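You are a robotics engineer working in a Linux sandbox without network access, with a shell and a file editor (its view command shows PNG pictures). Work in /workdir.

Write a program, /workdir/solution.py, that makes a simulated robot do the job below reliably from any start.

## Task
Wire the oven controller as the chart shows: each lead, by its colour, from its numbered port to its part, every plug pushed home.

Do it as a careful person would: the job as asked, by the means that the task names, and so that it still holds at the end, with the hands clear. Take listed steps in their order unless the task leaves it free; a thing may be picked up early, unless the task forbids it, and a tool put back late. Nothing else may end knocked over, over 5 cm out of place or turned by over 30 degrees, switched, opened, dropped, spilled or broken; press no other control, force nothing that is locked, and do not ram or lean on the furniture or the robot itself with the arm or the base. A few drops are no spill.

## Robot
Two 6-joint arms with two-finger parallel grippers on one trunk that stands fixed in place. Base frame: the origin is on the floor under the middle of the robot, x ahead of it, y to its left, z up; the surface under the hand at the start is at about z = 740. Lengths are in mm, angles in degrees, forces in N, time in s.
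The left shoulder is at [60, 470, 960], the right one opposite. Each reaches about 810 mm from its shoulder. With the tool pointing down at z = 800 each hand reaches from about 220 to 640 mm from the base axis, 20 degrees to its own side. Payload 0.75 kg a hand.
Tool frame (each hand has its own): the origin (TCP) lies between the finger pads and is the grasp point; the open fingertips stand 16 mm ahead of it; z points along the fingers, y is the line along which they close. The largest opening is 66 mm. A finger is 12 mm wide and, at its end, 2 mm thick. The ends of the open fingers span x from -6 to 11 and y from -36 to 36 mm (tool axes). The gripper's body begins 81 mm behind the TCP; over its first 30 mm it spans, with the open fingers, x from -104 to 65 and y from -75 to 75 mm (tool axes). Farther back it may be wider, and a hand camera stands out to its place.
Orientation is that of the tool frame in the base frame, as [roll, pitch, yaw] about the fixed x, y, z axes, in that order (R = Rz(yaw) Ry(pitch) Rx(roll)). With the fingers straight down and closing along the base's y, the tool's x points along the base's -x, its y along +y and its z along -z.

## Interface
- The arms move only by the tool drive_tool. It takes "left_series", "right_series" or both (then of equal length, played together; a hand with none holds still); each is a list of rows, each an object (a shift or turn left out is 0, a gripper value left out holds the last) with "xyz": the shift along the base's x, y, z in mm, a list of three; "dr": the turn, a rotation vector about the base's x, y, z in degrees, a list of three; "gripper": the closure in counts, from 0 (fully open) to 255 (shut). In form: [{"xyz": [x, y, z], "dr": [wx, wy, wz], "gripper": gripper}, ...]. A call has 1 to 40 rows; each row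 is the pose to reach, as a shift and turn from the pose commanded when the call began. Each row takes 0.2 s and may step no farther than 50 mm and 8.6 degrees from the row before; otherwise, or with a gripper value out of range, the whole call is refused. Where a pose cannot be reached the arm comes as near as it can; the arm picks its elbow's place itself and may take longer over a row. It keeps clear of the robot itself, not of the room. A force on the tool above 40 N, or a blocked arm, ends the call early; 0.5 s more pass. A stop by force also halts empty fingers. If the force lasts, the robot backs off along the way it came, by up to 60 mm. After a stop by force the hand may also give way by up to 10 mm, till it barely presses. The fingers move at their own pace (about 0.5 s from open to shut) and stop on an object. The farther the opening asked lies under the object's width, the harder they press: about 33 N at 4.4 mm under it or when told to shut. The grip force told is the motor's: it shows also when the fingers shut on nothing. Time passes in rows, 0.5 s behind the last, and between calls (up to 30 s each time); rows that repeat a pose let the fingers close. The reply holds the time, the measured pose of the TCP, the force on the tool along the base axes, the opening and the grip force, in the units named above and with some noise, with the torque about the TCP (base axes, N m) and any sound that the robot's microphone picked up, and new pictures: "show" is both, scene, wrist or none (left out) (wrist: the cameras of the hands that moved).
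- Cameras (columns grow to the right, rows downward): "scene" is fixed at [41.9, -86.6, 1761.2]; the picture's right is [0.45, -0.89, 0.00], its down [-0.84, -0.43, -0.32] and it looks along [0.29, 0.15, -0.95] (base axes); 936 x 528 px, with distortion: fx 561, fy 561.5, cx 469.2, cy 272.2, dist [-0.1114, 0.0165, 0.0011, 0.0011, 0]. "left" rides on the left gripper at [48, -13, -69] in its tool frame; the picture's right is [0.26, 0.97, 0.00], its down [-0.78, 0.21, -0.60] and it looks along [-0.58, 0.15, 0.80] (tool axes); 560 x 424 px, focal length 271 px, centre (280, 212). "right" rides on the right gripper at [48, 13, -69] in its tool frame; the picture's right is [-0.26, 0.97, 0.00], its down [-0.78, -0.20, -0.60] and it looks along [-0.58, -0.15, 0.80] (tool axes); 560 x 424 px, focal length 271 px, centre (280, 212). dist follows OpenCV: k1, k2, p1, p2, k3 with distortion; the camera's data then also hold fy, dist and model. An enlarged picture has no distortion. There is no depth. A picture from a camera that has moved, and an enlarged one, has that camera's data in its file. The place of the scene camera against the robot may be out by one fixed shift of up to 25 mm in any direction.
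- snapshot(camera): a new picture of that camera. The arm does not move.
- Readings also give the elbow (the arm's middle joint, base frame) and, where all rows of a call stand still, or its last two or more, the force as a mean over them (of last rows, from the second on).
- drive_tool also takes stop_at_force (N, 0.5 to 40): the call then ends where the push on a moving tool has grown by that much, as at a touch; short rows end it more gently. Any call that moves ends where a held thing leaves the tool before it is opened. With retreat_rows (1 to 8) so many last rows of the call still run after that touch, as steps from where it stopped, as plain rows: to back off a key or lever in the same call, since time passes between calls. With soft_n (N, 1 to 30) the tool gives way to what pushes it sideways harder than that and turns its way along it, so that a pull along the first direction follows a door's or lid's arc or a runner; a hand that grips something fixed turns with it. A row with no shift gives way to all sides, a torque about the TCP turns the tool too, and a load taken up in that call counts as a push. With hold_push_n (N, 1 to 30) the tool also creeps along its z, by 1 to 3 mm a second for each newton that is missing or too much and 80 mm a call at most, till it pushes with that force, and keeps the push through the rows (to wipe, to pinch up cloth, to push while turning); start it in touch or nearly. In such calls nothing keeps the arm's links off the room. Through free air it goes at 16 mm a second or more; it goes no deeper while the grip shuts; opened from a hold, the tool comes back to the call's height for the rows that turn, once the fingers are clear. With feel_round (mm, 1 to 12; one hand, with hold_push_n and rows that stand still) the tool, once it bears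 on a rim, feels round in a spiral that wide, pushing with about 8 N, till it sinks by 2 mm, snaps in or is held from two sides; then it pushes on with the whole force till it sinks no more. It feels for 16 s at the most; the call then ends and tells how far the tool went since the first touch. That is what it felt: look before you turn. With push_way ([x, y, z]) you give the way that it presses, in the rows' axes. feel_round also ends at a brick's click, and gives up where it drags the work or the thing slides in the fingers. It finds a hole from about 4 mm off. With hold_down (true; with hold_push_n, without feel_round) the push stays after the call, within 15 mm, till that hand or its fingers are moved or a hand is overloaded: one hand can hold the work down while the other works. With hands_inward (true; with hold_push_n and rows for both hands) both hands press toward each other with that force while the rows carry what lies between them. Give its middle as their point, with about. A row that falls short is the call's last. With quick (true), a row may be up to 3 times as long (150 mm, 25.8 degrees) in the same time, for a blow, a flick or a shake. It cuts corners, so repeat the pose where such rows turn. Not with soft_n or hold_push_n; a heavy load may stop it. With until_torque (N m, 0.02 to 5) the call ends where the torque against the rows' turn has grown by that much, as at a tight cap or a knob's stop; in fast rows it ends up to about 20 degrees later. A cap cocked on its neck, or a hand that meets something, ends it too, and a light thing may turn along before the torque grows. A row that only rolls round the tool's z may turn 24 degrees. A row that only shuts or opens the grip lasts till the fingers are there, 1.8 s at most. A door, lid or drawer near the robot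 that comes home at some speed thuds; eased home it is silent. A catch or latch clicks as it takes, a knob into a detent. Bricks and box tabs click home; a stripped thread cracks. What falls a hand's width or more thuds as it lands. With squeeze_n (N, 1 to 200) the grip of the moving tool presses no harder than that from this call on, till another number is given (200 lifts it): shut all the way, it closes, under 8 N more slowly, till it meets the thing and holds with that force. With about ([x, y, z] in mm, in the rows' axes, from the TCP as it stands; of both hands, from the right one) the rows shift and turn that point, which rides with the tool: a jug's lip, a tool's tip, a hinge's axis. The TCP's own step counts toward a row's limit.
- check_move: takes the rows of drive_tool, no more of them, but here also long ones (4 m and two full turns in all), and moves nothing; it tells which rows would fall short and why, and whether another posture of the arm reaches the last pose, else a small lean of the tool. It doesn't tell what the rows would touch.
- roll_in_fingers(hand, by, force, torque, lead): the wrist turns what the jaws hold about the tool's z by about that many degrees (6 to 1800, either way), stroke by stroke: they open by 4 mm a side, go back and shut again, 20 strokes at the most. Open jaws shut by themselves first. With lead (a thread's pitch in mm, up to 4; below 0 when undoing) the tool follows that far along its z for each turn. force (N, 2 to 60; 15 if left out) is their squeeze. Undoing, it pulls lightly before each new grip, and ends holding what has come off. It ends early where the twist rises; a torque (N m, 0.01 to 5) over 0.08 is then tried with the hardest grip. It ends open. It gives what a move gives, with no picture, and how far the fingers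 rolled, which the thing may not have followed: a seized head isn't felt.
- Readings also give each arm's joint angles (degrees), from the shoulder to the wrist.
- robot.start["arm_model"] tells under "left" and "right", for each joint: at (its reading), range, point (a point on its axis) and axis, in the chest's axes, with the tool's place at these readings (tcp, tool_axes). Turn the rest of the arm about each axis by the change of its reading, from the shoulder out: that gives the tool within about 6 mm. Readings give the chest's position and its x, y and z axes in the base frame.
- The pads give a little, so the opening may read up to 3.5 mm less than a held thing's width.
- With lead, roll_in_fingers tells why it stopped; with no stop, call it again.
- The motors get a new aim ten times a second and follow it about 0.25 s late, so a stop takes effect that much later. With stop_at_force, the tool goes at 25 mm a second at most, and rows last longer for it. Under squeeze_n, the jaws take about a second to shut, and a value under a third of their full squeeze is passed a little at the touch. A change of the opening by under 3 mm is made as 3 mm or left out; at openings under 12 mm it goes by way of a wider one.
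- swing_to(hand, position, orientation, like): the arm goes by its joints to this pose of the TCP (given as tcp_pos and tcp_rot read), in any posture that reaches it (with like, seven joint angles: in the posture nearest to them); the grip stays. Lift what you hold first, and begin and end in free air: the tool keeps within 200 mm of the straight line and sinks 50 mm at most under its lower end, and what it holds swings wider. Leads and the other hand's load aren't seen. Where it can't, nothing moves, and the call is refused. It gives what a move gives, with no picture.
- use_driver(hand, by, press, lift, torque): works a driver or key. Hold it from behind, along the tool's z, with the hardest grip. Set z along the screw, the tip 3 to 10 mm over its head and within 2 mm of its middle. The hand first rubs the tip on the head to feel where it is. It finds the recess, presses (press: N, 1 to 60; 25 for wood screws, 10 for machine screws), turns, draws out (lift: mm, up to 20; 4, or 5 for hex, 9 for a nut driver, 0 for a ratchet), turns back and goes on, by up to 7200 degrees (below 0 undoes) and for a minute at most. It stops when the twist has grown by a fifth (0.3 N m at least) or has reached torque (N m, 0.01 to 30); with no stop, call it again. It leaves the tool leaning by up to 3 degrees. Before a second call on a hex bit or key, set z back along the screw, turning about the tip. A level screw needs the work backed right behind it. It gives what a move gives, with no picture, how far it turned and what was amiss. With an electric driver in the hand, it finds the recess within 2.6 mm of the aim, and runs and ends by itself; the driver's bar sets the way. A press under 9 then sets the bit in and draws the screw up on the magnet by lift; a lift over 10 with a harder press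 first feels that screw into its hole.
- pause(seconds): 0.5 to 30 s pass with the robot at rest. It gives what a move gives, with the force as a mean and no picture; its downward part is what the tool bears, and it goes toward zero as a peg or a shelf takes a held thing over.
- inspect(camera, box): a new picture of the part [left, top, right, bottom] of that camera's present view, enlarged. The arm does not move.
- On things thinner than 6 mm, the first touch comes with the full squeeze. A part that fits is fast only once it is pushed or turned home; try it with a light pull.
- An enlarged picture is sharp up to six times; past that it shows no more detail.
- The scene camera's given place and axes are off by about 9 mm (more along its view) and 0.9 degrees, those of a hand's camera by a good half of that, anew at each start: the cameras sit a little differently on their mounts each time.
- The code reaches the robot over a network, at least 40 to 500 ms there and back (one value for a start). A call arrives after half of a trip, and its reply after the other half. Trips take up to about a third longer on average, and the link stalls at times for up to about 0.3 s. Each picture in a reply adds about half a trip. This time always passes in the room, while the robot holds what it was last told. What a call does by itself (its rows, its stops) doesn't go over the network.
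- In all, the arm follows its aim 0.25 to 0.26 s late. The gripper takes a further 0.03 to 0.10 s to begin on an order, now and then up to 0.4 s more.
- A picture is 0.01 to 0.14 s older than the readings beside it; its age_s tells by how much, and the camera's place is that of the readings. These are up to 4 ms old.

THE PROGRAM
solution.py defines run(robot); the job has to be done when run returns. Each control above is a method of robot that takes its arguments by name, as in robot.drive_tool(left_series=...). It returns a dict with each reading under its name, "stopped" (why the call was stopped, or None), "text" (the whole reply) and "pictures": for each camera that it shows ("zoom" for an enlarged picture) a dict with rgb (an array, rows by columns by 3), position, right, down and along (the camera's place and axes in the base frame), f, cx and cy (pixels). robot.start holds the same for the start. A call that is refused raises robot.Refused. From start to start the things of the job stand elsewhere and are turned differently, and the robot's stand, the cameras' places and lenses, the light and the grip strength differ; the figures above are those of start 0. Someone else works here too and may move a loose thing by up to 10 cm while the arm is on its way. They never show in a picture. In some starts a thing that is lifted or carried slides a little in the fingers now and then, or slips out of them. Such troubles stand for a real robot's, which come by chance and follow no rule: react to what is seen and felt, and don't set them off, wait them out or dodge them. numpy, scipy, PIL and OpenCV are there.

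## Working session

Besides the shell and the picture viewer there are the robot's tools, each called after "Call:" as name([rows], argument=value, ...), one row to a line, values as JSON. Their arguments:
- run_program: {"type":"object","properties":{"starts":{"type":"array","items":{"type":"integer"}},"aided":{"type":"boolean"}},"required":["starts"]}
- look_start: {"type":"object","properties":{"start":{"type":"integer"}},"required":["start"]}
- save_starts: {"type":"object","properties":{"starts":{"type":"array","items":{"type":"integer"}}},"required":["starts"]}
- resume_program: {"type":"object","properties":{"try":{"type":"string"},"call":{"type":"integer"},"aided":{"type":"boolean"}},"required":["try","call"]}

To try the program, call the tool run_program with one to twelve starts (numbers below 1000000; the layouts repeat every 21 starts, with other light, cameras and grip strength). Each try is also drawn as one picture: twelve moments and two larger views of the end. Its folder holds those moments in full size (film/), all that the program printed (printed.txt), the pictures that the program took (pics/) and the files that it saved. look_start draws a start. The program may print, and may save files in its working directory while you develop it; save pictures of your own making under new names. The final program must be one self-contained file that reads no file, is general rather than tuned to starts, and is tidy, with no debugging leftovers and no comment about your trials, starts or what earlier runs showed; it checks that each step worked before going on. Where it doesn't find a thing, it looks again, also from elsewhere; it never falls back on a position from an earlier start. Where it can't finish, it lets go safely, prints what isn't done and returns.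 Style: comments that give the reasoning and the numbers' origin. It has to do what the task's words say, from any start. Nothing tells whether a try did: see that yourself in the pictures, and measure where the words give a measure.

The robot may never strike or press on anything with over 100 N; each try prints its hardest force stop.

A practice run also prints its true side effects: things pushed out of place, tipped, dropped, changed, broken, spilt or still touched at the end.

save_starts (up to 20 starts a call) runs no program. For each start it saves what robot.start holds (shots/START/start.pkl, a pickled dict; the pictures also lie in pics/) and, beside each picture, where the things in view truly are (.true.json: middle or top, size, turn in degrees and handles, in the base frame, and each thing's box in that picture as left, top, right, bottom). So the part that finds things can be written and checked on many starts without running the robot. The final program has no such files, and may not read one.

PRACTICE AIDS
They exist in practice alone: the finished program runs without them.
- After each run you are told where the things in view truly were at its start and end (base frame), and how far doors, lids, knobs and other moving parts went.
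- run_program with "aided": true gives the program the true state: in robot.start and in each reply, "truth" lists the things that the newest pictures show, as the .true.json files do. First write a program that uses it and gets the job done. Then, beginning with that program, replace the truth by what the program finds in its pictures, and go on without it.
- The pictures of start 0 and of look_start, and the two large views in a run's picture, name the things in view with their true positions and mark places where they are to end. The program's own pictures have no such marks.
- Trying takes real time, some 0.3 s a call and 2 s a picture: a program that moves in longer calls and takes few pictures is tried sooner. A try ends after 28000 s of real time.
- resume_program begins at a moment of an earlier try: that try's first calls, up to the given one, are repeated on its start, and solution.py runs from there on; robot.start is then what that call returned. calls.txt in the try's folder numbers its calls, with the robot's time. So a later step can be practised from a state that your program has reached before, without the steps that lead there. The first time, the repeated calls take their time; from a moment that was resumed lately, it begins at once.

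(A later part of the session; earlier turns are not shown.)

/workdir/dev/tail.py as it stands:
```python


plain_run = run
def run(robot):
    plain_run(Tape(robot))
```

View /workdir/tmp/m.png

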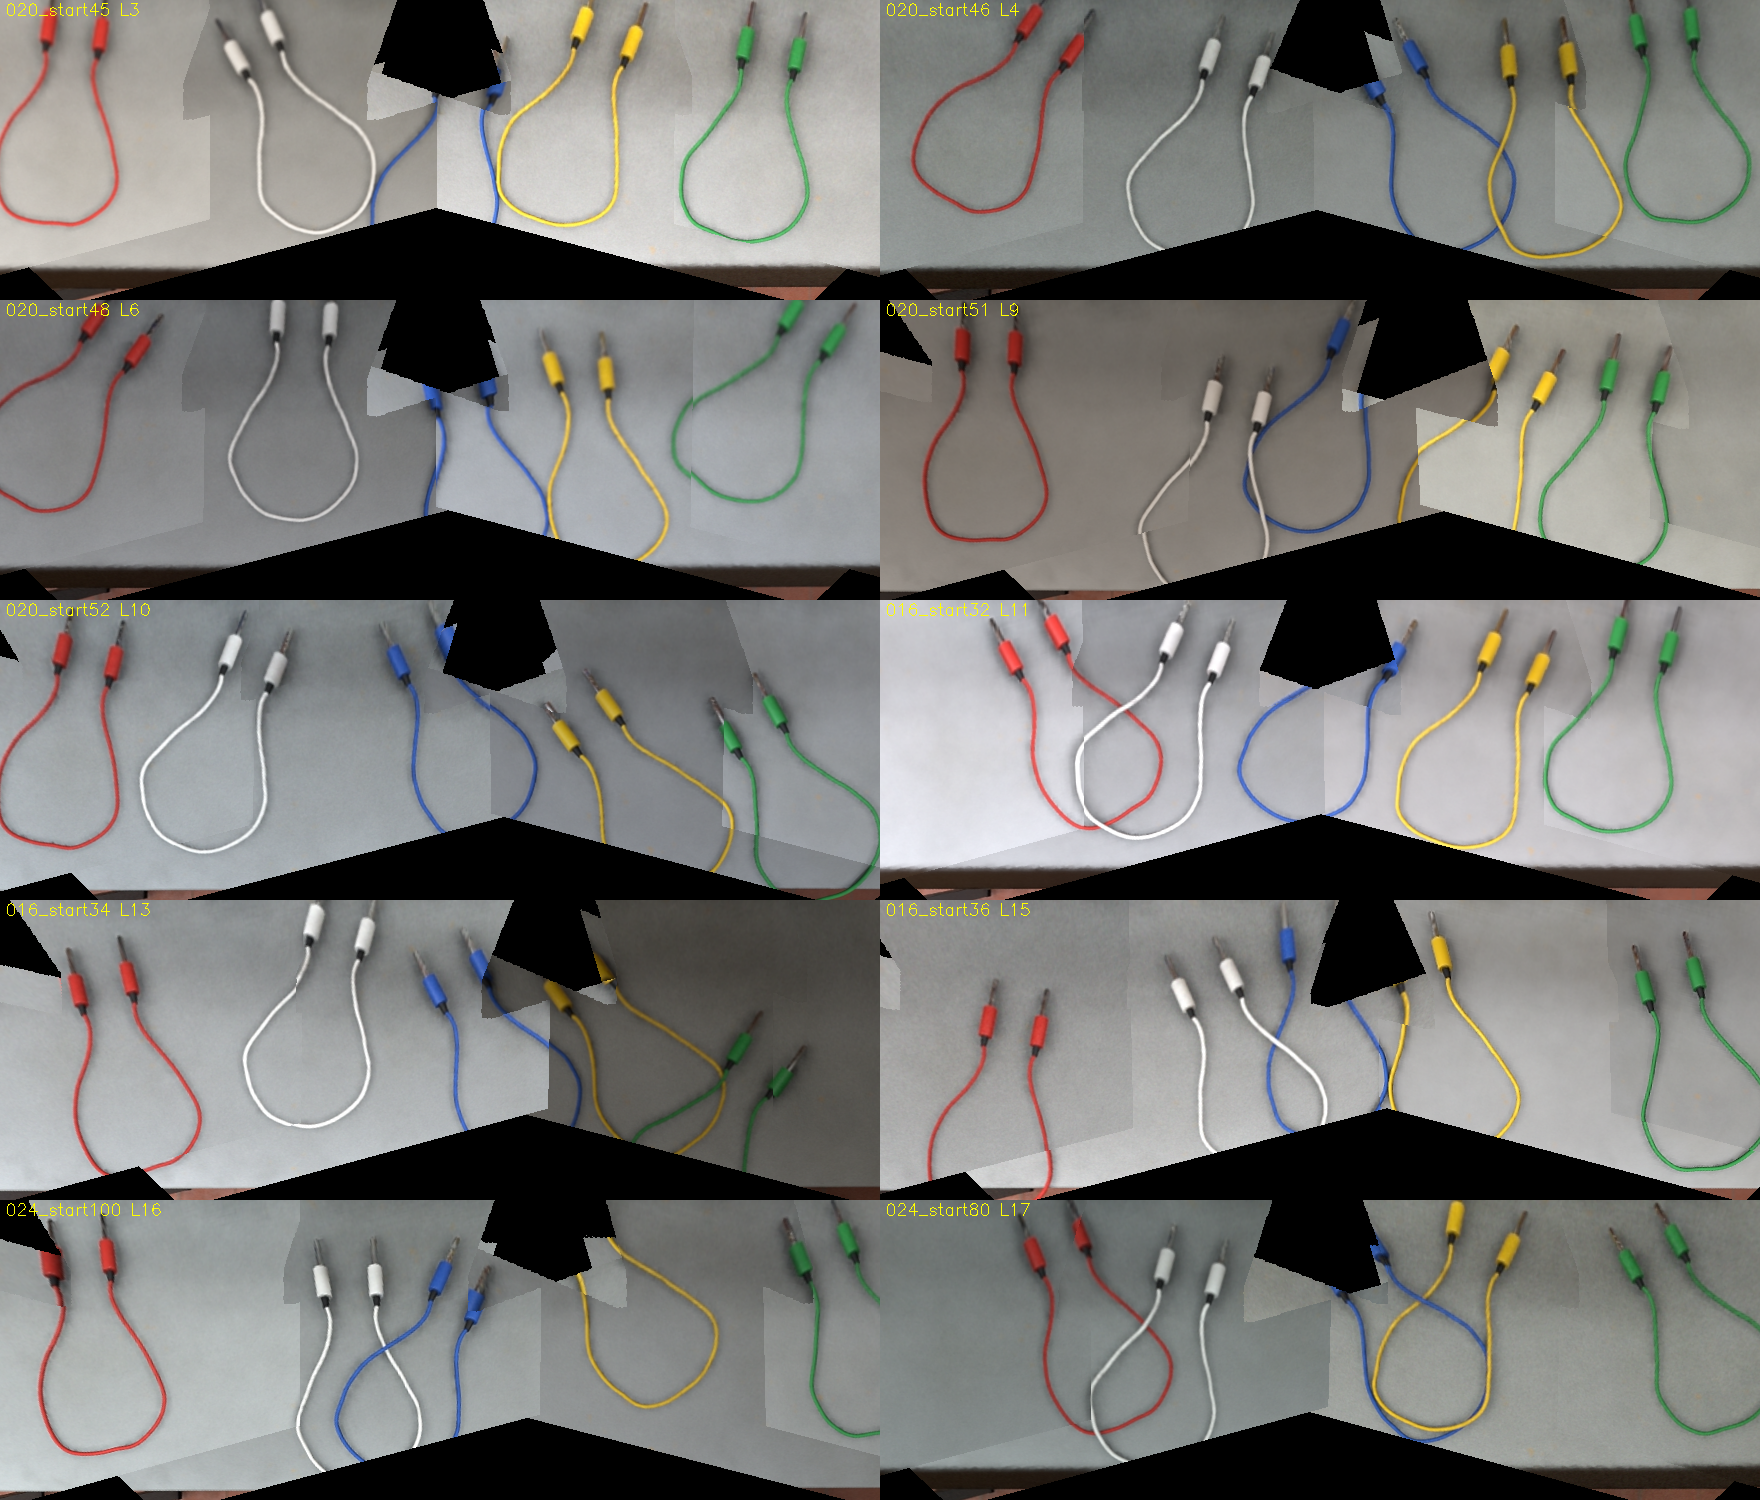

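```bash
cd /workdir; ls; wc -l src/*; cat build.sh; cat dev/x_hoist.py
```

```text
build.sh
dev
lib0.py
mont.py
pics
runs
shots
solution.py
src
start0
tmp
    90 src/a_geometry.py
   159 src/b_fitting.py
   278 src/c_models.py
   163 src/d_arms.py
    50 src/debug.py
   260 src/e_seeing.py
   232 src/f_hand.py
   317 src/g_plan.py
   429 src/h_job.py
  1978 total
#!/bin/bash
# dev build: parts + debug + a tail (default dev/tail.py records a tape)
cd /workdir; cat src/a_*.py src/debug.py src/[b-z]_*.py ${@:-dev/tail.py} > solution.py; python3 -c "import ast;ast.parse(open('solution.py').read())"


def aloft(arm, place, wish):
    leans = np.arange(0, 91, 10)
    poses = np.array([hand_pose(place, arm.facing(np.array(place, float))[1], lean) for lean in leans])
    cost = arm.strain(poses) + ((leans - wish) / 40) ** 2
    log('aloft', np.array(place, float), leans[cost.argmin()], cost.min())
    return poses[cost.argmin()]

def truth(colour, job):
    b = job.arms[0].board(); o = np.array([min((495,545),key=lambda v:abs(v-b[0,3])), min((20,70,120),key=lambda v:abs(v-b[1,3])), 740])
    return ' '.join(f"{t['name'][0]}{t['name'].split()[1][0]}{(np.array(t['centre'])-o).astype(int)}{'' if 'lead' in t['name'] else round(wrapped(t['yaw']+90))}" for t in NOW['truth'] if colour in t['name'] and 'chart' not in t['name'])

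def trial(job, colour, s, y_far, y_held):
    pl = job.planner; job.seek(colour)
    arm = job.arms[s < 0]
    for _ in range(2):
        plug = max(pl.loose(colour), key=lambda p: s * p.pose[1, 3])
        top = job.look_at(arm, plug.pose[:3, 3])
    plug = max(pl.loose(colour), key=lambda p: s * p.pose[1, 3])
    spot = pose((-122, y_held, BARREL_RADIUS), 15 * np.sign(y_held - y_far))
    costs = [c + (np.inf if a is not arm or g[1] else pl.lay_costs(a, spot, pl.hold(g)).min()) for c, (a, g) in zip(pl.lifting(plug), pl.ways)]
    grip = pl.ways[np.argmin(costs)][1]
    log('HOIST', colour, flat(plug.pose), grip, min(costs))
    move = Move(0, plug, arm, grip, None, spot)
    hold, _ = job.pick(move, top)
    snap = lambda tag: (job.robot.snapshot(camera='scene'), log('T', tag, truth(colour, job)))
    y = plug.pose[1, 3]
    arm.go(shifted(arm.tool(), 80 * Z))
    for z, lean in ((220, 20), (380, 45), (550, 70)):
        arm.go(aloft(arm, (-130, y, z), lean), pace=25)
    snap('up')
    arm.go(aloft(arm, (-50, y_far, 550), 70), pace=15)
    job.robot.pause(seconds=3)
    snap('over')
    for x, part, z, lean in ((-50, 0, 490, 65), (-170, 0, 410, 50), (-250, 0.3, 280, 25), (-220, 1, 130, 10)):
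        arm.go(aloft(arm, (x, y_far + part * (y_held - y_far), z), lean), pace=15)
        snap(z)
    job.lay(arm, colour, hold, spot)
    job.look_at(arm, np.array([-170, (y_far + y_held) / 2, 0]), 220)
    snap('laid'); log('ALL', truth('', job))

def run(robot):
    job = Job(Tape(robot)); job.find_bearings(); job.survey()
    job.chart = {"blue": ("port 1", "GAS"), "green": ("port 2", "FONTE"), "red": ("port 3", "FAISCA"), "yellow": ("port 4", "SONDA"), "white": ("port 5", "ALARME")}
    job.planner = Planner(job.arms, job.table, job.chart, job.wired)
    job.robot.snapshot(camera='scene'); log('ALL', truth('', job))
    for args in (('green', -1, -470, -590), ('red', 1, 520, 400)):
        try: trial(job, *args)
        except Trouble as t: log('TROUBLE', t); print(t); job.let_go(job.arms[args[1] < 0])
```

```bash
cd /workdir; cat src/g_plan.py
```

```text
# ---------------------------------------------------------------- planning

OPEN_TO_PICK, OPEN_TO_LET_GO = 28.0, 22.0  # mm; 7 and 4 mm of air beside the barrel
CORD = 420.0  # its length
TABLE_FRONT, TABLE_ENDS = -290, (-670, 600)  # x and y in the board's frame


class Table:
    """What the hand cameras last saw lying in front of the board."""

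    def __init__(self):
        self.plugs = []  # the newest first
        self.last_y = {}  # colour: where to begin looking for a plug that has gone missing
        self.colours = {colour: np.zeros(TopView.SHAPE, np.float32) for colour in COLOURS}
        self.fresh = {colour: np.zeros(TopView.SHAPE, np.float32) for colour in COLOURS}  # seen since that lead moved

    def note(self, top):
        found = top.plugs()

        def gone(old):
            return (any(new.colour == old.colour and apart(old.pose, new.pose) < 15 for new in found)
                    or top.shows(old.pose) and top.plug_score(old.colour, flat(old.pose))[0] < 0.6)
        for old in filter(gone, self.plugs):
            self.forget(old)
        self.plugs = found + self.plugs
        for colour, shares in top.colours.items():
            self.colours[colour][top.seen] = shares[top.seen]
            self.fresh[colour][top.seen] = 1

    def stir(self, colour):
        """This lead is being moved, so where its cord was tells nothing any more."""
        self.colours[colour][:] = self.fresh[colour][:] = 0

    def known(self, colour, spot):
        """Whether this spot has been seen since any of the other leads moved."""
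        corners = list(product((-15, 15), repeat=2))
        return all(TopView.at(seen, flat(spot), corners).min() > 0.5
                   for other, seen in self.fresh.items() if other != colour)

    def others(self, plug):
        return [other for other in self.plugs if apart(other.pose, plug.pose) > BARREL_RADIUS]

    def forget(self, plug):
        self.plugs = self.others(plug)
        self.last_y[plug.colour] = plug.pose[1, 3]

    def beside(self, plug, place):
        """How far to either side of place, which is on this plug, the axis of another one passes."""
        axis = spaced(SLEEVE_END * X, PIN_TIP * X, 12)
        points = [point for other in self.others(plug) for point in carry(inv(place) @ other.pose, axis)]
        return min((abs(y) for x, y, _ in points if abs(x) < 10), default=np.inf)

    def clutter(self, colour, places, xs, ys):
        """The part of this patch of a plug's frame that other leads cover, for each place."""
        others = np.max([shares for other, shares in self.colours.items() if other != colour], axis=0)
        return TopView.at(others, places, [(x, y) for x in xs for y in ys]).mean(1)


def threat(places, socket, other):
    """0 to 1 for plugs lying at these places: how much the cord from socket to other
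    is in the way. It runs like a Bezier arch, 130 mm deep over a span of 320 and 165
    over 225, and hangs in the air for the first 100 mm, where it would come between the fingers."""
    t, span = np.linspace(-0.05, 0.5, 12), SOCKETS[other] - SOCKETS[socket]
    x = SLEEVE_END - BARREL_HALF - 4 * (250 - 0.38 * abs(span)) * t * (1 - t)
    y = SOCKETS[socket] + span * t * t * (3 - 2 * t)
    away = np.hypot(places[..., :1] - x, places[..., 1:2] - y) / (18 + 20 * t)
    return (np.interp(t, (0.2, 0.35), (1, 0.5)) * np.exp(-0.5 * away ** 2)).max(-1)


Move = namedtuple("Move", "cost plug arm grip socket spot")  # to the socket, or else to the spot
Bay = namedtuple("Bay", "side edge")  # the table from side * y = edge outward; side 1 is the left


class End:
    """The places where one end of a lead can be, the present one first: what it costs to
    put it there and to take it from there in each way, and to leave it there for good."""

    def __init__(self, places, putting, taking, leaving, seated):
        self.places, self.leaving, self.seated = np.array(places), np.array(leaving), np.array(seated)
        self.putting, self.taking = np.float32(putting), np.float32(taking)


class Planner:
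    """Chooses the next move. Neither arm reaches far past the middle and a cord is short, so
    a lead walks to its sockets plug by plug, and changes hands on the table. Costs are in
    units of strain."""

    # The hand's lean, and its heading against the plug's. Leaning lifts the hand's body over the boxes.
    GRIPS = [*product((0, 8, 15, 20, 25, 30), [0]), *product((0, 15), (180, -180))]
    LAY_ROLLS = (0, -10, 10, -20, 20)
    MOVE = 2.5  # the cost of any move
    # Spots keep 58 mm from the table's edges, and so far from the face that the hand clears the boxes.
    XS, YS = range(TABLE_FRONT + 58, -111, 20), range(TABLE_ENDS[0] + 58, TABLE_ENDS[1] - 58, 24)

    def __init__(self, arms, table, chart, wired):
        self.table, self.chart, self.wired = table, chart, wired
        self.failures = Counter()  # for each lead, arm and grip
        self.used = []  # the colour and the spot of each plug that was laid down
        self.farthest = {}  # for each lead that was moved and each side: how far out both its plugs have been
        self.spots = np.array([pose((x, y, BARREL_RADIUS), heading)
                               for x, y, heading in product(self.XS, self.YS, (0, -25, 25, -55, 55))])
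        self.ways = [(arm, grip) for arm in arms for grip in self.GRIPS]
        self.laying = self.winding(self.spots) + [self.lay_costs(arm, self.spots, self.hold(grip)).min(0)
                                                  for arm, grip in self.ways]
        self.picking = {side: self.pick_costs(side) for side in (-1, 1)}

    # ------------------------------------------------------------ what the arms can do

    @staticmethod
    def hold(grip, along=-2.0):
        return grip_on_plug(grip[0], along, grip[1])

    def winding(self, plugs):
        """For each way, infinite for the plugs that it holds only after a whole turn of the wrist.
        Carrying a plug from one side of that limit to the other would twist a loop into its cord."""
        turned = [heading_of(plugs) + grip[1] - arm.facing(plugs[..., :3, 3])[1] for arm, grip in self.ways]
        return np.where(np.abs(turned) > 180, np.inf, 0)

    def lay_costs(self, arm, spots, hold):
        """For each roll about the plug's axis, which lets an arm reach farther sideways."""
        return np.array([arm.strain(spots @ pose(roll=roll) @ hold) + (roll / 28) ** 2 for roll in self.LAY_ROLLS])

    def pick_costs(self, side):
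        """For each way and spot. The cord is stiff enough to swing a plug that is
        let go by up to 60 degrees, towards pointing away from its partner."""
        costs = np.array([self.winding(plugs) + [arm.strain(plugs @ self.hold(grip)) for arm, grip in self.ways]
                          for plugs in (self.spots @ pose(heading=side * swing) for swing in (5, 30, 55))])
        return np.minimum(costs, costs.min(0) + 2 * self.MOVE).mean(0)

    def room(self, tool, opening):
        """A cost for the hand coming within 10 mm of the board or its plugs."""
        free = clearance(tool, hand_points(opening), self.wired)
        return np.inf if free < 2 else (max(0, 10 - free) / 6) ** 2

    def lift(self, arm, plug, hold):
        """The cost of picking up with this hold on the plug, and the best roll. A roll
        takes the wrist off straight, but one fingertip then slides on the table."""
        options = [(np.inf, 0)]
        for roll in (0, -12, 12):
            tool = plug @ pose(roll=roll) @ hold
            cost = arm.strain(np.array([tool, shifted(tool, 45 * Z)])).max() + (roll / 12) ** 2
            if cost < min(options)[0]:
                options.append((cost + self.room(tool, OPEN_TO_PICK), roll))
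        return min(options)

    def lifting(self, plug):
        """The cost of picking this plug up in each way; one that has failed before is dearer."""
        return self.winding(plug.pose) + [self.lift(arm, plug.pose, self.hold(grip))[0]
                                          + self.failures[plug.colour, arm.side, grip] for arm, grip in self.ways]

    def entry(self, arm, socket, hold):
        """The cost of plugging in with this hold on the plug, and the best roll."""
        options = [(np.inf, 0)]
        for roll in range(-35, 36, 7):
            before, home = (in_line(socket, depth, roll) @ hold for depth in (-25, HOME))
            cost = 2.5 * (arm.strain(np.array([before, home])).max() + (roll / 28) ** 2)
            if cost < min(options)[0]:
                options.append((cost + self.room(home, OPEN_TO_LET_GO), roll))
        return min(options)

    # ------------------------------------------------------------ which lead is next

    def free_sockets(self, colour):
        return sorted((socket for socket in self.chart[colour] if socket not in self.wired), key=SOCKETS.get)

    def loose(self, colour):
        """The lead's loose plugs as far as they are known, from right to left like its free sockets."""
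        newest = [plug for plug in self.table.plugs if plug.colour == colour][:len(self.free_sockets(colour))]
        return sorted(newest, key=lambda plug: plug.pose[1, 3])

    def all_found(self, colour):
        return len(self.loose(colour)) == len(self.free_sockets(colour))

    def hooked(self, colour, side):
        """Whether this lead has come back from this side, or gets nowhere. Then
        it hangs on another, and pulling it away again would only tighten the tangle."""
        out = min(side * plug.pose[1, 3] for plug in self.loose(colour))
        moves = sum(lead == colour for lead, _ in self.used)
        if moves:
            self.farthest[colour, side] = max(out, self.farthest.get((colour, side), out))
        return moves >= 6 or out < self.farthest.get((colour, side), out) - 40

    def staging(self, order):
        """A loose plug that gets under a wired cord links with it when it is lifted. So each
        lead has to wait clear of the stretch of table that those before it will use.
        Gives the effort for this order, and a bay for each lead that has to make way."""
        ys = {colour: np.array([plug.pose[1, 3] for plug in self.loose(colour)]) for colour in order}
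        effort, bays, edges = 0, {}, {1: -np.inf, -1: -np.inf}
        for rank, colour in enumerate(order):
            effort += 10 * rank * (len(ys[colour]) == 1)  # what is begun is finished first
            side = 1 if ys[colour].mean() > ys[order[0]].mean() else -1
            out, hooked = np.sort(side * ys[colour]), self.hooked(colour, side)
            effort += 10 * sum(side * ys[earlier].mean() > out.mean() for earlier in order[:rank])  # nor does any pass another
            if out[0] < edges[side] - 20:  # plugs do not stay quite where they are laid
                if not hooked:
                    bays[colour] = Bay(side, edges[side])
                parked = np.maximum(out, edges[side] + 52 * np.arange(len(out)))
                effort += (4 if hooked else 1) * np.sum((parked > out + 20) + (parked - out) / 200)
                effort += max(0, parked[-1] - max(side * y for y in self.YS)) / 20
                edges[side] = parked[-1] + 52
            for side in edges:
                edges[side] = max(edges[side], *side * ys[colour], *(side * SOCKETS[name] + 50 for name in self.chart[colour]))
        return effort, bays

    def next_lead(self, colours):
        """Of these, the lead to move next, and its bay if it only makes way. The outermost goes first."""
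        order = min(permutations(colours), key=lambda order: self.staging(order)[0])
        bays = self.staging(order)[1]
        log('order', order, bays, [(c, s) for c in colours for s in (1, -1) if self.hooked(c, s)])
        return bays.popitem() if bays else (order[0], None)

    # ------------------------------------------------------------ the moves of one lead

    def untidiness(self, colour):
        """For each spot: cords under the plug or the fingers, other plugs near, a cord left askew or hanging
        off the table. A spot that this lead has used before gets dearer, so that no plan goes round in circles."""
        places = flat(self.spots)
        cost = 8 * self.table.clutter(colour, places, np.arange(-24, 44, 4), np.arange(-12, 13, 4))
        cost += 8 * self.table.clutter(colour, places, np.arange(-12, 13, 3), np.arange(-21, 22, 3))
        for sockets in self.chart.values():
            if all(socket in self.wired for socket in sockets):
                cost += 3 * np.maximum(*(threat(places, *ends) for ends in permutations(sockets)))
        along = np.array([[x, 0, 0, 1] for x in (-40, -10, 15, 40)], float).T
        for other in self.table.plugs:
            offsets = (self.spots @ along)[..., None] - (other.pose @ along)[:, None]
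            cost += (np.maximum(0, 45 - np.linalg.norm(offsets, axis=1).min((1, 2))) / 10) ** 2
        for lead, spot in self.used:
            cost += (lead == colour) * np.exp(-((places - flat(spot))[:, :2] ** 2).sum(1) / 30 ** 2)
        return cost + (places[:, 2] / 60) ** 2 + (np.maximum(0, -195 - places[:, 0]) / 50) ** 2

    def end(self, colour, socket, side, untidy, bay):
        """The End of a lead that belongs in this socket."""
        never = np.full(len(self.ways), np.inf)
        if socket in self.wired:
            return End([in_line(socket)], np.c_[never], np.c_[never], [0], [True])
        plug = self.loose(colour)[self.free_sockets(colour).index(socket)]
        goal = [SOCKETS[name] for name in self.chart[colour]] if bay is None else bay.side * (bay.edge + np.r_[0, 60])
        (_, y, heading), ys = flat(self.spots).T, [plug.pose[1, 3], *goal]
        keep = ((min(ys) - 70 < y) & (y < max(ys) + 70) & (side * heading > -40)
                & (untidy + self.laying.min(0) < 8))
        places = np.array([plug.pose, in_line(socket), *self.spots[keep]])
        # A lean of 25 degrees clears the boxes best and still lets the camera see the socket.
        entering = [np.inf if grip[1] or bay else self.entry(arm, socket, self.hold(grip))[0] + ((grip[0] - 25) / 20) ** 2
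                    for arm, grip in self.ways]
        seated = np.arange(len(places)) == 1
        leaving = np.where(seated, 0, np.inf)
        if bay:  # at its edge, and so far forward that the cord stays on the table
            x, y, _ = flat(places).T
            past = bay.side * y - bay.edge
            leaving = np.maximum(past / 100, -past / 2) + np.maximum(0, max(self.XS) - x) / 50
        return End(places, self.MOVE + np.c_[never, entering, (self.laying + untidy)[:, keep]],
                   np.c_[self.lifting(plug), never, self.picking[side][:, keep]], leaving, seated)

    @staticmethod
    def cord_costs(mover, partner, side, sockets):
        """For mover arriving at each place while partner is at each of its own. The cord needs some of
        its length for its bends: past 340 mm it tugs at a seated partner, or drags a loose one along.
        Near the table's edge, where the cord hangs over, it does so sooner and could pull the plug off.
        Swapping the ends over would twist a loop into the cord, so mover keeps to its side."""
        tails = [(end.places @ np.r_[SLEEVE_END, 0, 0, 1])[:, :2] for end in (mover, partner)]
        offset = tails[0][:, None] - tails[1]
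        length = np.linalg.norm(offset, axis=2)
        tug = np.where(length > 345, np.inf, (np.maximum(0, length - 300) / 45) ** 2)
        slack = np.interp(partner.places[:, 0, 3] - TABLE_FRONT, (20, 110), (240, 320))
        cost = np.where(partner.seated, tug, (np.maximum(0, length - slack) / 25) ** 2)
        cost += np.clip((45 - side * offset[..., 1]) / 15, 0, 3.5) ** 2
        cost[mover.seated] += 3 * threat(flat(partner.places), *sockets)
        cost[:, partner.seated] += 3 * threat(flat(mover.places), *sockets[::-1])[:, None]
        cost[np.ix_(mover.seated, partner.seated)] = 0
        return np.float32(cost)

    def next_move(self, colour, bay=None, begun=None):
        """The first move of the lead's cheapest way into its sockets, or into the bay. It is found backward
        from the goal, over all pairs of places of the two ends. Near ties go to a move that was begun."""
        sockets, untidy = sorted(self.chart[colour], key=SOCKETS.get), self.untidiness(colour)
        right, left = (self.end(colour, socket, side, untidy, bay) for socket, side in zip(sockets, (-1, 1)))
        to_go = np.float32(right.leaving[:, None] + left.leaving)
        ends = [(right, sockets[0], to_go, self.cord_costs(right, left, -1, sockets)),
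                (left, sockets[1], to_go.T, self.cord_costs(left, right, 1, sockets[::-1]))]
        for end, _, rest, cord in ends * 5:
            arriving = rest + cord
            for putting, taking in zip(end.putting, end.taking):
                np.minimum(rest, taking[:, None] + (putting[:, None] + arriving).min(0), out=rest)
        moves = []
        for plug, (end, socket, rest, cord) in zip(self.loose(colour), (e for e in ends if e[1] not in self.wired)):
            costs = end.taking[:, :1] + end.putting + (rest + cord)[:, 0]
            if begun and apart(begun.plug.pose, plug.pose) < 25:
                costs -= np.c_[[arm is begun.arm for arm, _ in self.ways]]
            way, place = np.unravel_index(costs.argmin(), costs.shape)
            goal = (socket, None) if end.seated[place] else (None, end.places[place])
            moves.append(Move(costs.min(), plug, *self.ways[way], *goal))
        move = min(moves, key=lambda move: move.cost)
        if not np.isfinite(move.cost):
            move = self.tow(colour, [plug.pose for plug in self.loose(colour)])
        return move

    def tow(self, colour, strays):
        """For a lead with a plug out of reach, at one of these places: a move
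        of the other plug that draws it forward by the cord."""
        for plug, stray in product(self.loose(colour), strays):
            span = np.linalg.norm((self.spots - stray)[:, :3, 3], axis=1)
            costs = (self.lifting(plug)[:, None] + self.laying + self.untidiness(colour)
                     + ((span - CORD) / 20) ** 2 - self.spots[:, 0, 3] / 10)
            way, place = np.unravel_index(costs.argmin(), costs.shape)
            if stray is not plug.pose and np.isfinite(costs.min()):
                return Move(costs.min(), plug, *self.ways[way], None, self.spots[place])
        for plug in self.loose(colour):
            self.table.forget(plug)  # it may have been seen wrongly
        raise Trouble(f"no hand can get at the {colour} plugs")

    def refuge(self, move):
        """A clear spot near where this move's plug lay."""
        away = np.linalg.norm((self.spots - move.plug.pose)[:, :3, 3], axis=1)
        laying = self.laying[self.ways.index((move.arm, move.grip))]
        return self.spots[np.argmin(laying + self.untidiness(move.plug.colour) + away / 25)]
```

```bash
cd /workdir; cat src/h_job.py
```

```text
# ---------------------------------------------------------------- the job


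class Job:
    MOST_MOVES, MOST_TROUBLES = 90, 20  # making way, walking and plugging in take about 25 moves

    def __init__(self, robot):
        self.robot = robot
        self.arms = [Arm(robot, side) for side in ("left", "right")]
        self.busy = set(self.arms)  # the arms that are not parked
        self.table = Table()
        self.chart = {}  # colour: its port and its part
        self.wired = {}  # socket: the colour of the plug in it
        self.snapped = set()  # the sockets whose plug was heard going home
        self.snags = Counter()  # how often each lead has held a hand back
        self.planner = None
        self.random = np.random.default_rng(0)

    # ------------------------------------------------------------ looking

    def find_bearings(self):
        """Finds the board in the scene picture and then in each hand's, which also
        shows how the arm's readings are off."""
        scene = self.robot.start["pictures"]["scene"]
        for attempt in range(6):
            calibration = Calibration(*find_board(View(scene), attempt))
            for arm in self.arms:
                arm.calibration = calibration
            if all(arm.wake(attempt) for arm in self.arms):
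                return
            for arm, side in zip(self.arms, (1, -1)):
                arm.go(inv(arm.board()) @ hand_pose((280 + 40 * (attempt % 2), side * (300 - 30 * attempt), 1000)))
            scene = self.robot.snapshot(camera="scene")["pictures"]["scene"]
        raise Trouble("the hand cameras do not find their fingers and the board")

    def use(self, arm):
        """Parks the other arm high over its own end of the table."""
        for other in self.busy - {arm}:
            place = np.array([-215, 450 if other.side == "left" else -590, 220])
            other.travel(hand_pose(place, other.facing(place)[1]))
        self.busy = {arm} - {None}

    def look(self, arm):
        view = arm.picture()
        located = arm.locate(view, self.wired)
        top = TopView(view, arm.camera(), located)
        self.table.note(top)
        log('plugs', *[f'{p.colour[0]}{flat(p.pose).round()}' for p in self.table.plugs])
        return top

    def look_at(self, arm, place, height=Arm.TRAVEL_Z):
        self.use(arm)
        arm.travel(arm.outlook(place * [1, 1, 0], height), WIDEST)
        return self.look(arm)

    def nearest_arm(self, y):
        left, right = self.arms
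        return left if carry(left.board(), y * Y)[1] > 0 else right

    def seek(self, colour):
        """Looks over the table, outward from where the lead was last, until its loose plugs are found."""
        near = self.table.last_y.get(colour, 0)
        for height in (200, 130):
            unseen = np.array([*product(range(TABLE_FRONT + 10, -20, 40), range(*TABLE_ENDS, 40), [0])])
            while len(unseen) and not self.planner.all_found(colour):
                place = unseen[np.argmin(np.linalg.norm(unseen - (-200, near, 0), axis=1))]
                top = self.look_at(self.nearest_arm(place[1]), place + self.random.uniform(-20, 20, 3), height)
                away = np.linalg.norm(unseen - place, axis=1)
                unseen = unseen[(away > 0) & ~(top.covers(unseen, 45) & (away < height))]
        if not self.planner.all_found(colour):
            if self.planner.loose(colour):  # the missing plug may hang over the table's edge, or lie under cords
                move = self.planner.tow(colour, [pose((TABLE_FRONT - 60, near, 0))])
                self.carry_out(move, self.look_at(move.arm, move.plug.pose[:3, 3]))
            raise Trouble(f"a {colour} plug is nowhere to be seen")

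    def survey(self):
        for arm, side in zip(self.arms, (1, -1)):
            for y in (150, 340):
                arm.travel(hand_pose((-215, carry(inv(arm.board()), side * y * Y)[1], 230)))
                self.look(arm)
        self.busy = set()  # each now stands well on its own side

    def review(self):
        """Looks at the waiting leads again: the one just wired may have dragged them along."""
        for plug in sorted(self.table.plugs, key=lambda plug: plug.pose[1, 3]):
            if self.planner.free_sockets(plug.colour) and not self.table.known(plug.colour, plug.pose):
                self.look_at(self.nearest_arm(plug.pose[1, 3]), plug.pose[:3, 3], 200)

    def look_up_chart(self):
        """Reads the chart over the top of the board, with the fingers raised out of the way."""
        middle = np.array([250, 20, 150])
        for (x, y), (arm, side) in product(((310, 200), (380, 120), (400, 270)), zip(self.arms, (1, -1))):
            self.use(arm)
            place = carry(inv(arm.board()), (x, side * y, 1160))
            arm.travel(hand_pose(place, np.degrees(np.arctan2(*(middle - place)[1::-1])), 52))
            arm.locate(arm.picture(), self.wired)
            view = arm.enlarged(arm.camera(), middle, (150, 110))  # the card, with 100 mm to spare on each side
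            mask_fingers(view, arm.mount, arm.opening)
            chart = read_chart(view, arm.camera())
            if chart:
                return chart
        raise Trouble("the chart could not be read")

    # ------------------------------------------------------------ handling

    def pick(self, move, top):
        """Lifts the plug. Gives the tool's pose in its frame, and whether other cords were near."""
        arm, colour = move.arm, move.plug.colour
        rolled = pose(roll=self.planner.lift(arm, move.plug.pose, Planner.hold(move.grip))[1])
        arm.go(shifted(move.plug.pose, 47 * Z) @ rolled @ Planner.hold(move.grip), opening=OPEN_TO_PICK)
        view = arm.picture()
        arm.locate(view, self.wired)
        place = find_lying(view, arm.camera(), move.plug)
        if place is None:
            raise Trouble(f"the {colour} plug is not under the hand")
        cords = Cords(Plug(colour, place), [top, TopView(view, arm.camera())])
        along, aside = cords.way_in(self.random)
        log('cords', cords.near(), along, aside, cords.any_height.sum(), cords.low.sum())
        dump('cords.pkl', (NOW['call'], cords.any_height, cords.low, along, aside))
        hold = Planner.hold(move.grip, along)

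        def over(height, aside=0):
            return place @ pose((0, aside, height)) @ rolled @ hold

        # The fingers come down shut and open just over the barrel. So they comb any
        # cord that hangs there aside, instead of closing round it together with the plug.
        arm.open_to(0)
        arm.go(over(40, aside), over(15, aside), pace=15)
        # Beside a close neighbour they open less, so that a tip goes down between the two.
        opening = np.clip(self.table.beside(move.plug, place @ pose(along * X)), 16, OPEN_TO_PICK)
        arm.open_to(opening)
        if apart(over(14), arm.tool()) > (opening - 2 * BARREL_RADIUS) / 5:
            arm.go(over(13))
        arm.go(over(0.5))
        self.table.forget(move.plug)
        self.table.stir(colour)
        arm.open_to(0)
        log('at grasp', gap(arm.tool() @ inv(hold), place @ rolled), opening, arm.opening)
        if not arm.holds():
            raise Trouble(f"the fingers closed to {arm.opening} mm, not on the {colour} barrel")
        if cords.near():
            self.draw_out(arm, colour, place @ rolled, hold)
        return hold, cords.near()

    def draw_out(self, arm, colour, plug, hold):
        """Slides the held plug out from under other cords, as far as there is room. Backward frees
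        its pin; forward leaves a cord behind the fingers. After a snag the other way is tried first."""
        def fits(place):
            tool = place @ hold
            return arm.strain(tool) + self.planner.room(tool, OPEN_TO_PICK) < 3 and carry(place, PIN_TIP * X)[0] < -10

        for way in np.roll((-1, 1), self.snags[colour]):
            places = [shifted(plug @ pose(way * far * X), 14 * Z) for far in (55, 40, 25, 0)]
            log('draw', way, [fits(p) for p in places])
            with suppress(HeldBack):
                return arm.creep(shifted(plug, 8 * Z) @ hold, next(filter(fits, places), places[-1]) @ hold)

    def lay(self, arm, colour, hold, spot, wary=False):
        roll = Planner.LAY_ROLLS[self.planner.lay_costs(arm, spot, hold).argmin()]
        # A rolled hand has to stay so high that its lower finger can open over the table.
        down = shifted(spot, (1 + 13 * np.sin(np.radians(abs(roll)))) * Z) @ pose(roll=roll) @ hold
        arm.travel(shifted(down, 22 * Z), wary=wary)
        arm.go(down, pace=12)
        self.let_go(arm)
        self.table.last_y[colour] = spot[1, 3]
        self.planner.used.append((colour, spot))
        self.look_at(arm, spot[:3, 3])

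    def plug_in(self, arm, colour, hold, socket, wary):
        """Lines the plug up by the hand's camera, which sees both it and the board, and pushes it in."""
        arm.travel(in_line(socket, -22, self.planner.entry(arm, socket, hold)[1]) @ hold, wary=wary)
        # The socket's mouth takes a pin that is 2 mm off; should it miss twice, the aim is varied.
        for aside in ((0, 0), (0, 0), (0, 1.5), (0, -1.5), (1.5, 0), (-1.5, 0)):
            held = inv(arm.find_held(colour, inv(hold)))
            cost, roll = self.planner.entry(arm, socket, held)
            log('entry', socket, cost, roll)
            if not np.isfinite(cost):
                raise Trouble(f"the {colour} plug has shifted too far in the fingers")
            mouth = shifted(in_line(socket, 0, roll), (0, *aside))
            arm.go(shifted(mouth, -16 * X) @ held)
            arm.locate(arm.picture(), self.wired)
            if self.push(arm, socket, mouth, held, 0) > 6:
                self.wired[socket] = colour
                return self.let_go(arm)
            arm.go(shifted(mouth, -22 * X) @ held, push=0)
        raise Trouble(f"the {colour} plug does not enter {socket}")

    def push(self, arm, socket, mouth, hold, touch, step=3.0, opening=None):
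        """Pushes a plug on in short steps until it snaps home, and gives the depth reached. mouth is its
        pose at depth 0, touch the depth at which the push begins; there the fingers close to opening."""
        pads = carry(hold, ((TIP_FRONT + TIP_BACK) / 2, 0, TIP_Z - 4))[0] * X

        def depth():
            return carry(inv(mouth) @ arm.tool() @ inv(hold), pads)[0] - pads[0]

        def tool_at(deep, swing):
            roll, pitch = np.multiply(swing, max(0, deep - 13))
            return mouth @ pose(deep * X + pads, pitch=pitch, roll=roll) @ pose(-pads) @ hold

        # An elbow that stretches adds 20 N or more of friction to the force reading, which
        # would trip the 40 N stop. So once the pin is 13 mm in, the hand swings a little about
        # the plug (degrees of roll and pitch a mm), just so that the elbow bends instead.
        swing = min(product((0, -0.25, 0.25, -0.5, 0.5), (0, 0.2, 0.42)), key=lambda swing: (
            arm.reading(tool_at(20, swing), tool_at(HOME, swing), 20) + 4 * abs(swing[0]) + 12 * swing[1]))
        log('swing', swing, arm.reading(tool_at(20, swing), tool_at(HOME, swing), 20))

        def go_to(deep, force=None):
            ways = arm.ways(tool_at(deep, swing), tool_at(deep + 10 if deep > 13 else deep - 10, swing))
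            return arm.go(tool_at(deep, swing), ways=ways if deep > 13 else -ways, push=force)

        for short in (11, 6, 2):  # a run-up takes up the joints' play
            go_to(touch - short)
        if opening:
            arm.open_to(opening)
        force = 0.0
        for _ in range(30):
            before = depth()
            reply = go_to(before + step, force)
            log('PUSH', force, np.r_[depth(), (arm.tool() - tool_at(depth(), swing))[1:3, 3]], 0, reply.get('heard'), arm.force)
            if "snap" in (reply.get("heard") or ""):
                self.snapped.add(socket)
                if not reply["stopped"]:  # it snaps up to 2 mm before the barrel meets the face
                    reply = go_to(depth() + 3, min(force + 3, 28))
                break
            on_the_face = depth() < min(5, before + 1) and force > 7
            if reply["stopped"] or depth() > HOME + 4 or force > 36 or on_the_face:
                break
            force = max(0, force + 1.2 * (before + step - depth()))  # the arm gives by a mm for 1.2 N
        if not reply["stopped"]:
            arm.go(arm.tool(), push=0)
        return depth()

    def reach_for(self, socket, hold, depth):
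        """Brings the open fingers of the better placed arm to this hold on a plug
        that is so deep in the socket. Gives the arm, and the plug's pose at depth 0."""
        _, roll, k = min((*self.planner.entry(arm, socket, hold), k) for k, arm in enumerate(self.arms))
        arm, tool = self.arms[k], in_line(socket, depth, roll) @ hold
        self.use(arm)
        arm.travel(shifted(tool, 25 * Z), OPEN_TO_LET_GO)
        arm.locate(arm.picture(), self.wired)
        arm.go(tool)
        return arm, in_line(socket, 0, roll)

    def press_home(self, socket, standing, step):
        """Pushes a plug that stands out by its shoulder, with the fingers round the
        sleeve: there it cannot slide through them. Near 20 degrees' lean their front edges are upright."""
        hold = grip_on_plug(18, -BARREL_HALF - 5)
        arm, mouth = self.reach_for(socket, hold, HOME - standing - 14)
        self.push(arm, socket, mouth, hold, HOME - standing, step, 2 * SLEEVE_RADII[1])
        self.let_go(arm)
        return arm

    def unplug(self, socket, standing):
        """Draws out a plug that will not go home, as when a cord is caught under
        its shoulder. It goes far enough back for that cord to slip off the pin, and is laid down."""
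        grip, depth = (25, 0), HOME - standing
        hold = Planner.hold(grip)
        arm, mouth = self.reach_for(socket, hold, depth)
        arm.open_to(2 * BARREL_RADIUS - 4.5)  # the full squeeze; yet fingers that slip off cannot tear at the cord
        for pull in range(0, 33, 4):
            arm.go(shifted(mouth, (depth - 8) * X) @ hold, push=-pull)
            depth = (inv(mouth) @ arm.tool() @ inv(hold))[0, 3]
            log('PULL', pull, depth, arm.opening, arm.force)
            if depth < 10 or not arm.holds():  # the socket grips only the last 20 mm of the pin's way
                break
        if depth >= 10 or not arm.holds():
            return self.let_go(arm)
        plug = Plug(self.strike_off(socket), lying(in_line(socket, -60)))
        with suppress(HeldBack):
            arm.go(shifted(mouth, -10 * X) @ hold, push=0)
            arm.creep(shifted(mouth, -60 * X) @ hold)
        self.put_down(Move(0, plug, arm, grip, None, None), hold, False)

    def let_go(self, arm):
        """Opens and rises clear, first back along the fingers."""
        arm.open_to(max(OPEN_TO_LET_GO, arm.opening))
        clear = shifted(arm.tool(), -20 * arm.tool()[:3, 2])
        arm.go(clear, shifted(clear, 25 * Z), push=0)

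    def carry_out(self, move, top):
        arm, colour = move.arm, move.plug.colour
        hold = Planner.hold(move.grip)
        try:
            hold, wary = self.pick(move, top)
            if move.socket is None:
                self.lay(arm, colour, hold, move.spot, wary)
            else:
                self.plug_in(arm, colour, hold, move.socket, wary)
        except Trouble as trouble:
            caught = isinstance(trouble, HeldBack)
            self.snags[colour] += caught
            self.planner.failures[colour, arm.side, move.grip] += 0.7
            self.put_down(move, hold, caught)
            raise

    def put_down(self, move, hold, caught):
        """Gets rid of the plug after a failure. If its cord is caught, only the way back is safe."""
        arm = move.arm
        for spot in [self.planner.refuge(move), move.plug.pose @ pose((-15, 0, 4))][caught:]:
            if arm.holds() and (arm.tool() @ inv(hold))[2, 3] > 4 * BARREL_RADIUS:
                with suppress(HeldBack):
                    return self.lay(arm, move.plug.colour, hold, spot, wary=caught)
        self.let_go(arm)

    # ------------------------------------------------------------ checking

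    def standing_out(self, top, socket):
        """How far the plug in this socket is from home, or None if the picture does not show it there."""
        def shows(points):
            return top.view.shows(top.view.pixels(top.camera, points)) & (points[:, 0] < 0.5)

        if top is None or not top.located:
            return None
        plug = find_barrel(top.view, top.camera, self.wired[socket], in_line(socket, HOME - 4), (9, 0.8, 1.5), shows, 0.6)
        log('seat', socket, None if plug is None else -BARREL_HALF - plug[0, 3])
        return None if plug is None else -BARREL_HALF - plug[0, 3]

    def strike_off(self, socket):
        """Notes that the socket is empty again. Gives the colour of the plug that was in it."""
        colour = self.wired.pop(socket)
        self.snapped.discard(socket)
        self.table.last_y[colour] = SOCKETS[socket]
        return colour

    def secure(self, socket, arm, top=None):
        """Sees to it that this plug is home, or else left to be plugged in anew.
        Gives the last view, which may serve for the next socket."""
        standing, allowed = self.standing_out(top, socket), -np.inf
        for step in (4, 7, 10, None):
            for aside, height in ((0, 105), (45, 105), (-45, 105), (0, 150)):
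                if standing is None:
                    top = self.look_at(arm, np.array([-55, SOCKETS[socket] + aside, 0]), height)
                    standing = self.standing_out(top, socket)
            if standing is None:
                self.strike_off(socket)
                return top
            # The pictures tell the gap to about 1 mm, and a cord in it keeps it at 3. A plug that
            # was not heard going home is pressed at least once, and is then judged more strictly.
            allowed = 1.8 if socket in self.snapped else allowed
            if standing < allowed:
                self.snapped.add(socket)
                return top
            self.snapped.discard(socket)
            if step is not None:
                arm, standing, allowed = self.press_home(socket, standing, step), None, max(allowed, 1.0)
        self.unplug(socket, standing)
        raise Trouble(f"the plug in {socket} does not go home")

    def check_all(self):
        """Later leads may have tugged at earlier ones, so every plug is looked at again."""
        top = None
        for socket in sorted(self.wired, key=SOCKETS.get):
            near = top is not None and abs(top.camera[1, 3] - SOCKETS[socket]) < 140
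            top = self.secure(socket, self.nearest_arm(SOCKETS[socket]), top if near else None)

    # ------------------------------------------------------------ the whole

    def advance(self, colour, bay):
        """One move of this lead, planned again after fresh looks at where it ends and begins."""
        looked = top = None
        for looks in range(9):
            self.seek(colour)
            move = self.planner.next_move(colour, bay, looked)
            log('MOVE', move.plug.colour, flat(move.plug.pose), move.arm.side, move.grip, move.socket or flat(move.spot), move.cost, bay and tuple(map(round, bay)))
            if move.spot is not None and looks < 3 and not self.table.known(colour, move.spot):
                looked = None
                self.look_at(move.arm, move.spot[:3, 3], 200)
            elif looked and self.busy == {looked.arm} == {move.arm} and apart(looked.plug.pose, move.plug.pose) < 25:
                self.carry_out(move, top)
                return move.socket and self.secure(move.socket, move.arm)
            else:
                looked, top = move, self.look_at(move.arm, move.plug.pose[:3, 3])
        raise Trouble(f"the {colour} plugs do not lie still")

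    def wire(self):
        self.find_bearings()
        self.survey()
        self.chart = self.look_up_chart()
        self.planner = Planner(self.arms, self.table, self.chart, self.wired)
        self.work()

    def work(self):
        troubles, colour = Counter(), None
        for _ in range(self.MOST_MOVES):
            try:
                open_leads = [lead for lead in self.chart if self.planner.free_sockets(lead)]
                if not open_leads:
                    self.check_all()
                    if len(self.snapped) == len(SOCKETS):
                        return
                    continue
                # A lead that keeps giving trouble waits until the others are done.
                least = min(troubles[lead] // 4 for lead in open_leads)
                hopeful = [lead for lead in open_leads if troubles[lead] // 4 == least]
                for colour in hopeful:
                    self.seek(colour)
                if all(map(self.planner.all_found, hopeful)):
                    colour, bay = self.planner.next_lead(hopeful)
                    self.advance(colour, bay)
                    if not self.planner.free_sockets(colour):
                        self.review()
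            except Trouble as trouble:
                print("Trying again:", trouble)
                log('TROUBLE', trouble)
                troubles[colour] += 1
                if sum(troubles.values()) > self.MOST_TROUBLES:
                    break

    def finish(self):
        """Takes the hands away and tells what is left undone."""
        for arm in self.busy:
            with suppress(Trouble):
                if arm.holds():
                    self.let_go(arm)
        with suppress(Trouble):
            self.use(None)
        undone = [socket for socket in SOCKETS if socket not in self.snapped]
        print(f"Not done: no plug is known to be home in {', '.join(undone)}." if undone else "All ten plugs are home.")


def run(robot):
    job = Job(robot)
    try:
        job.wire()
    except Trouble as trouble:
        print("Giving up:", trouble)
    job.finish()
```

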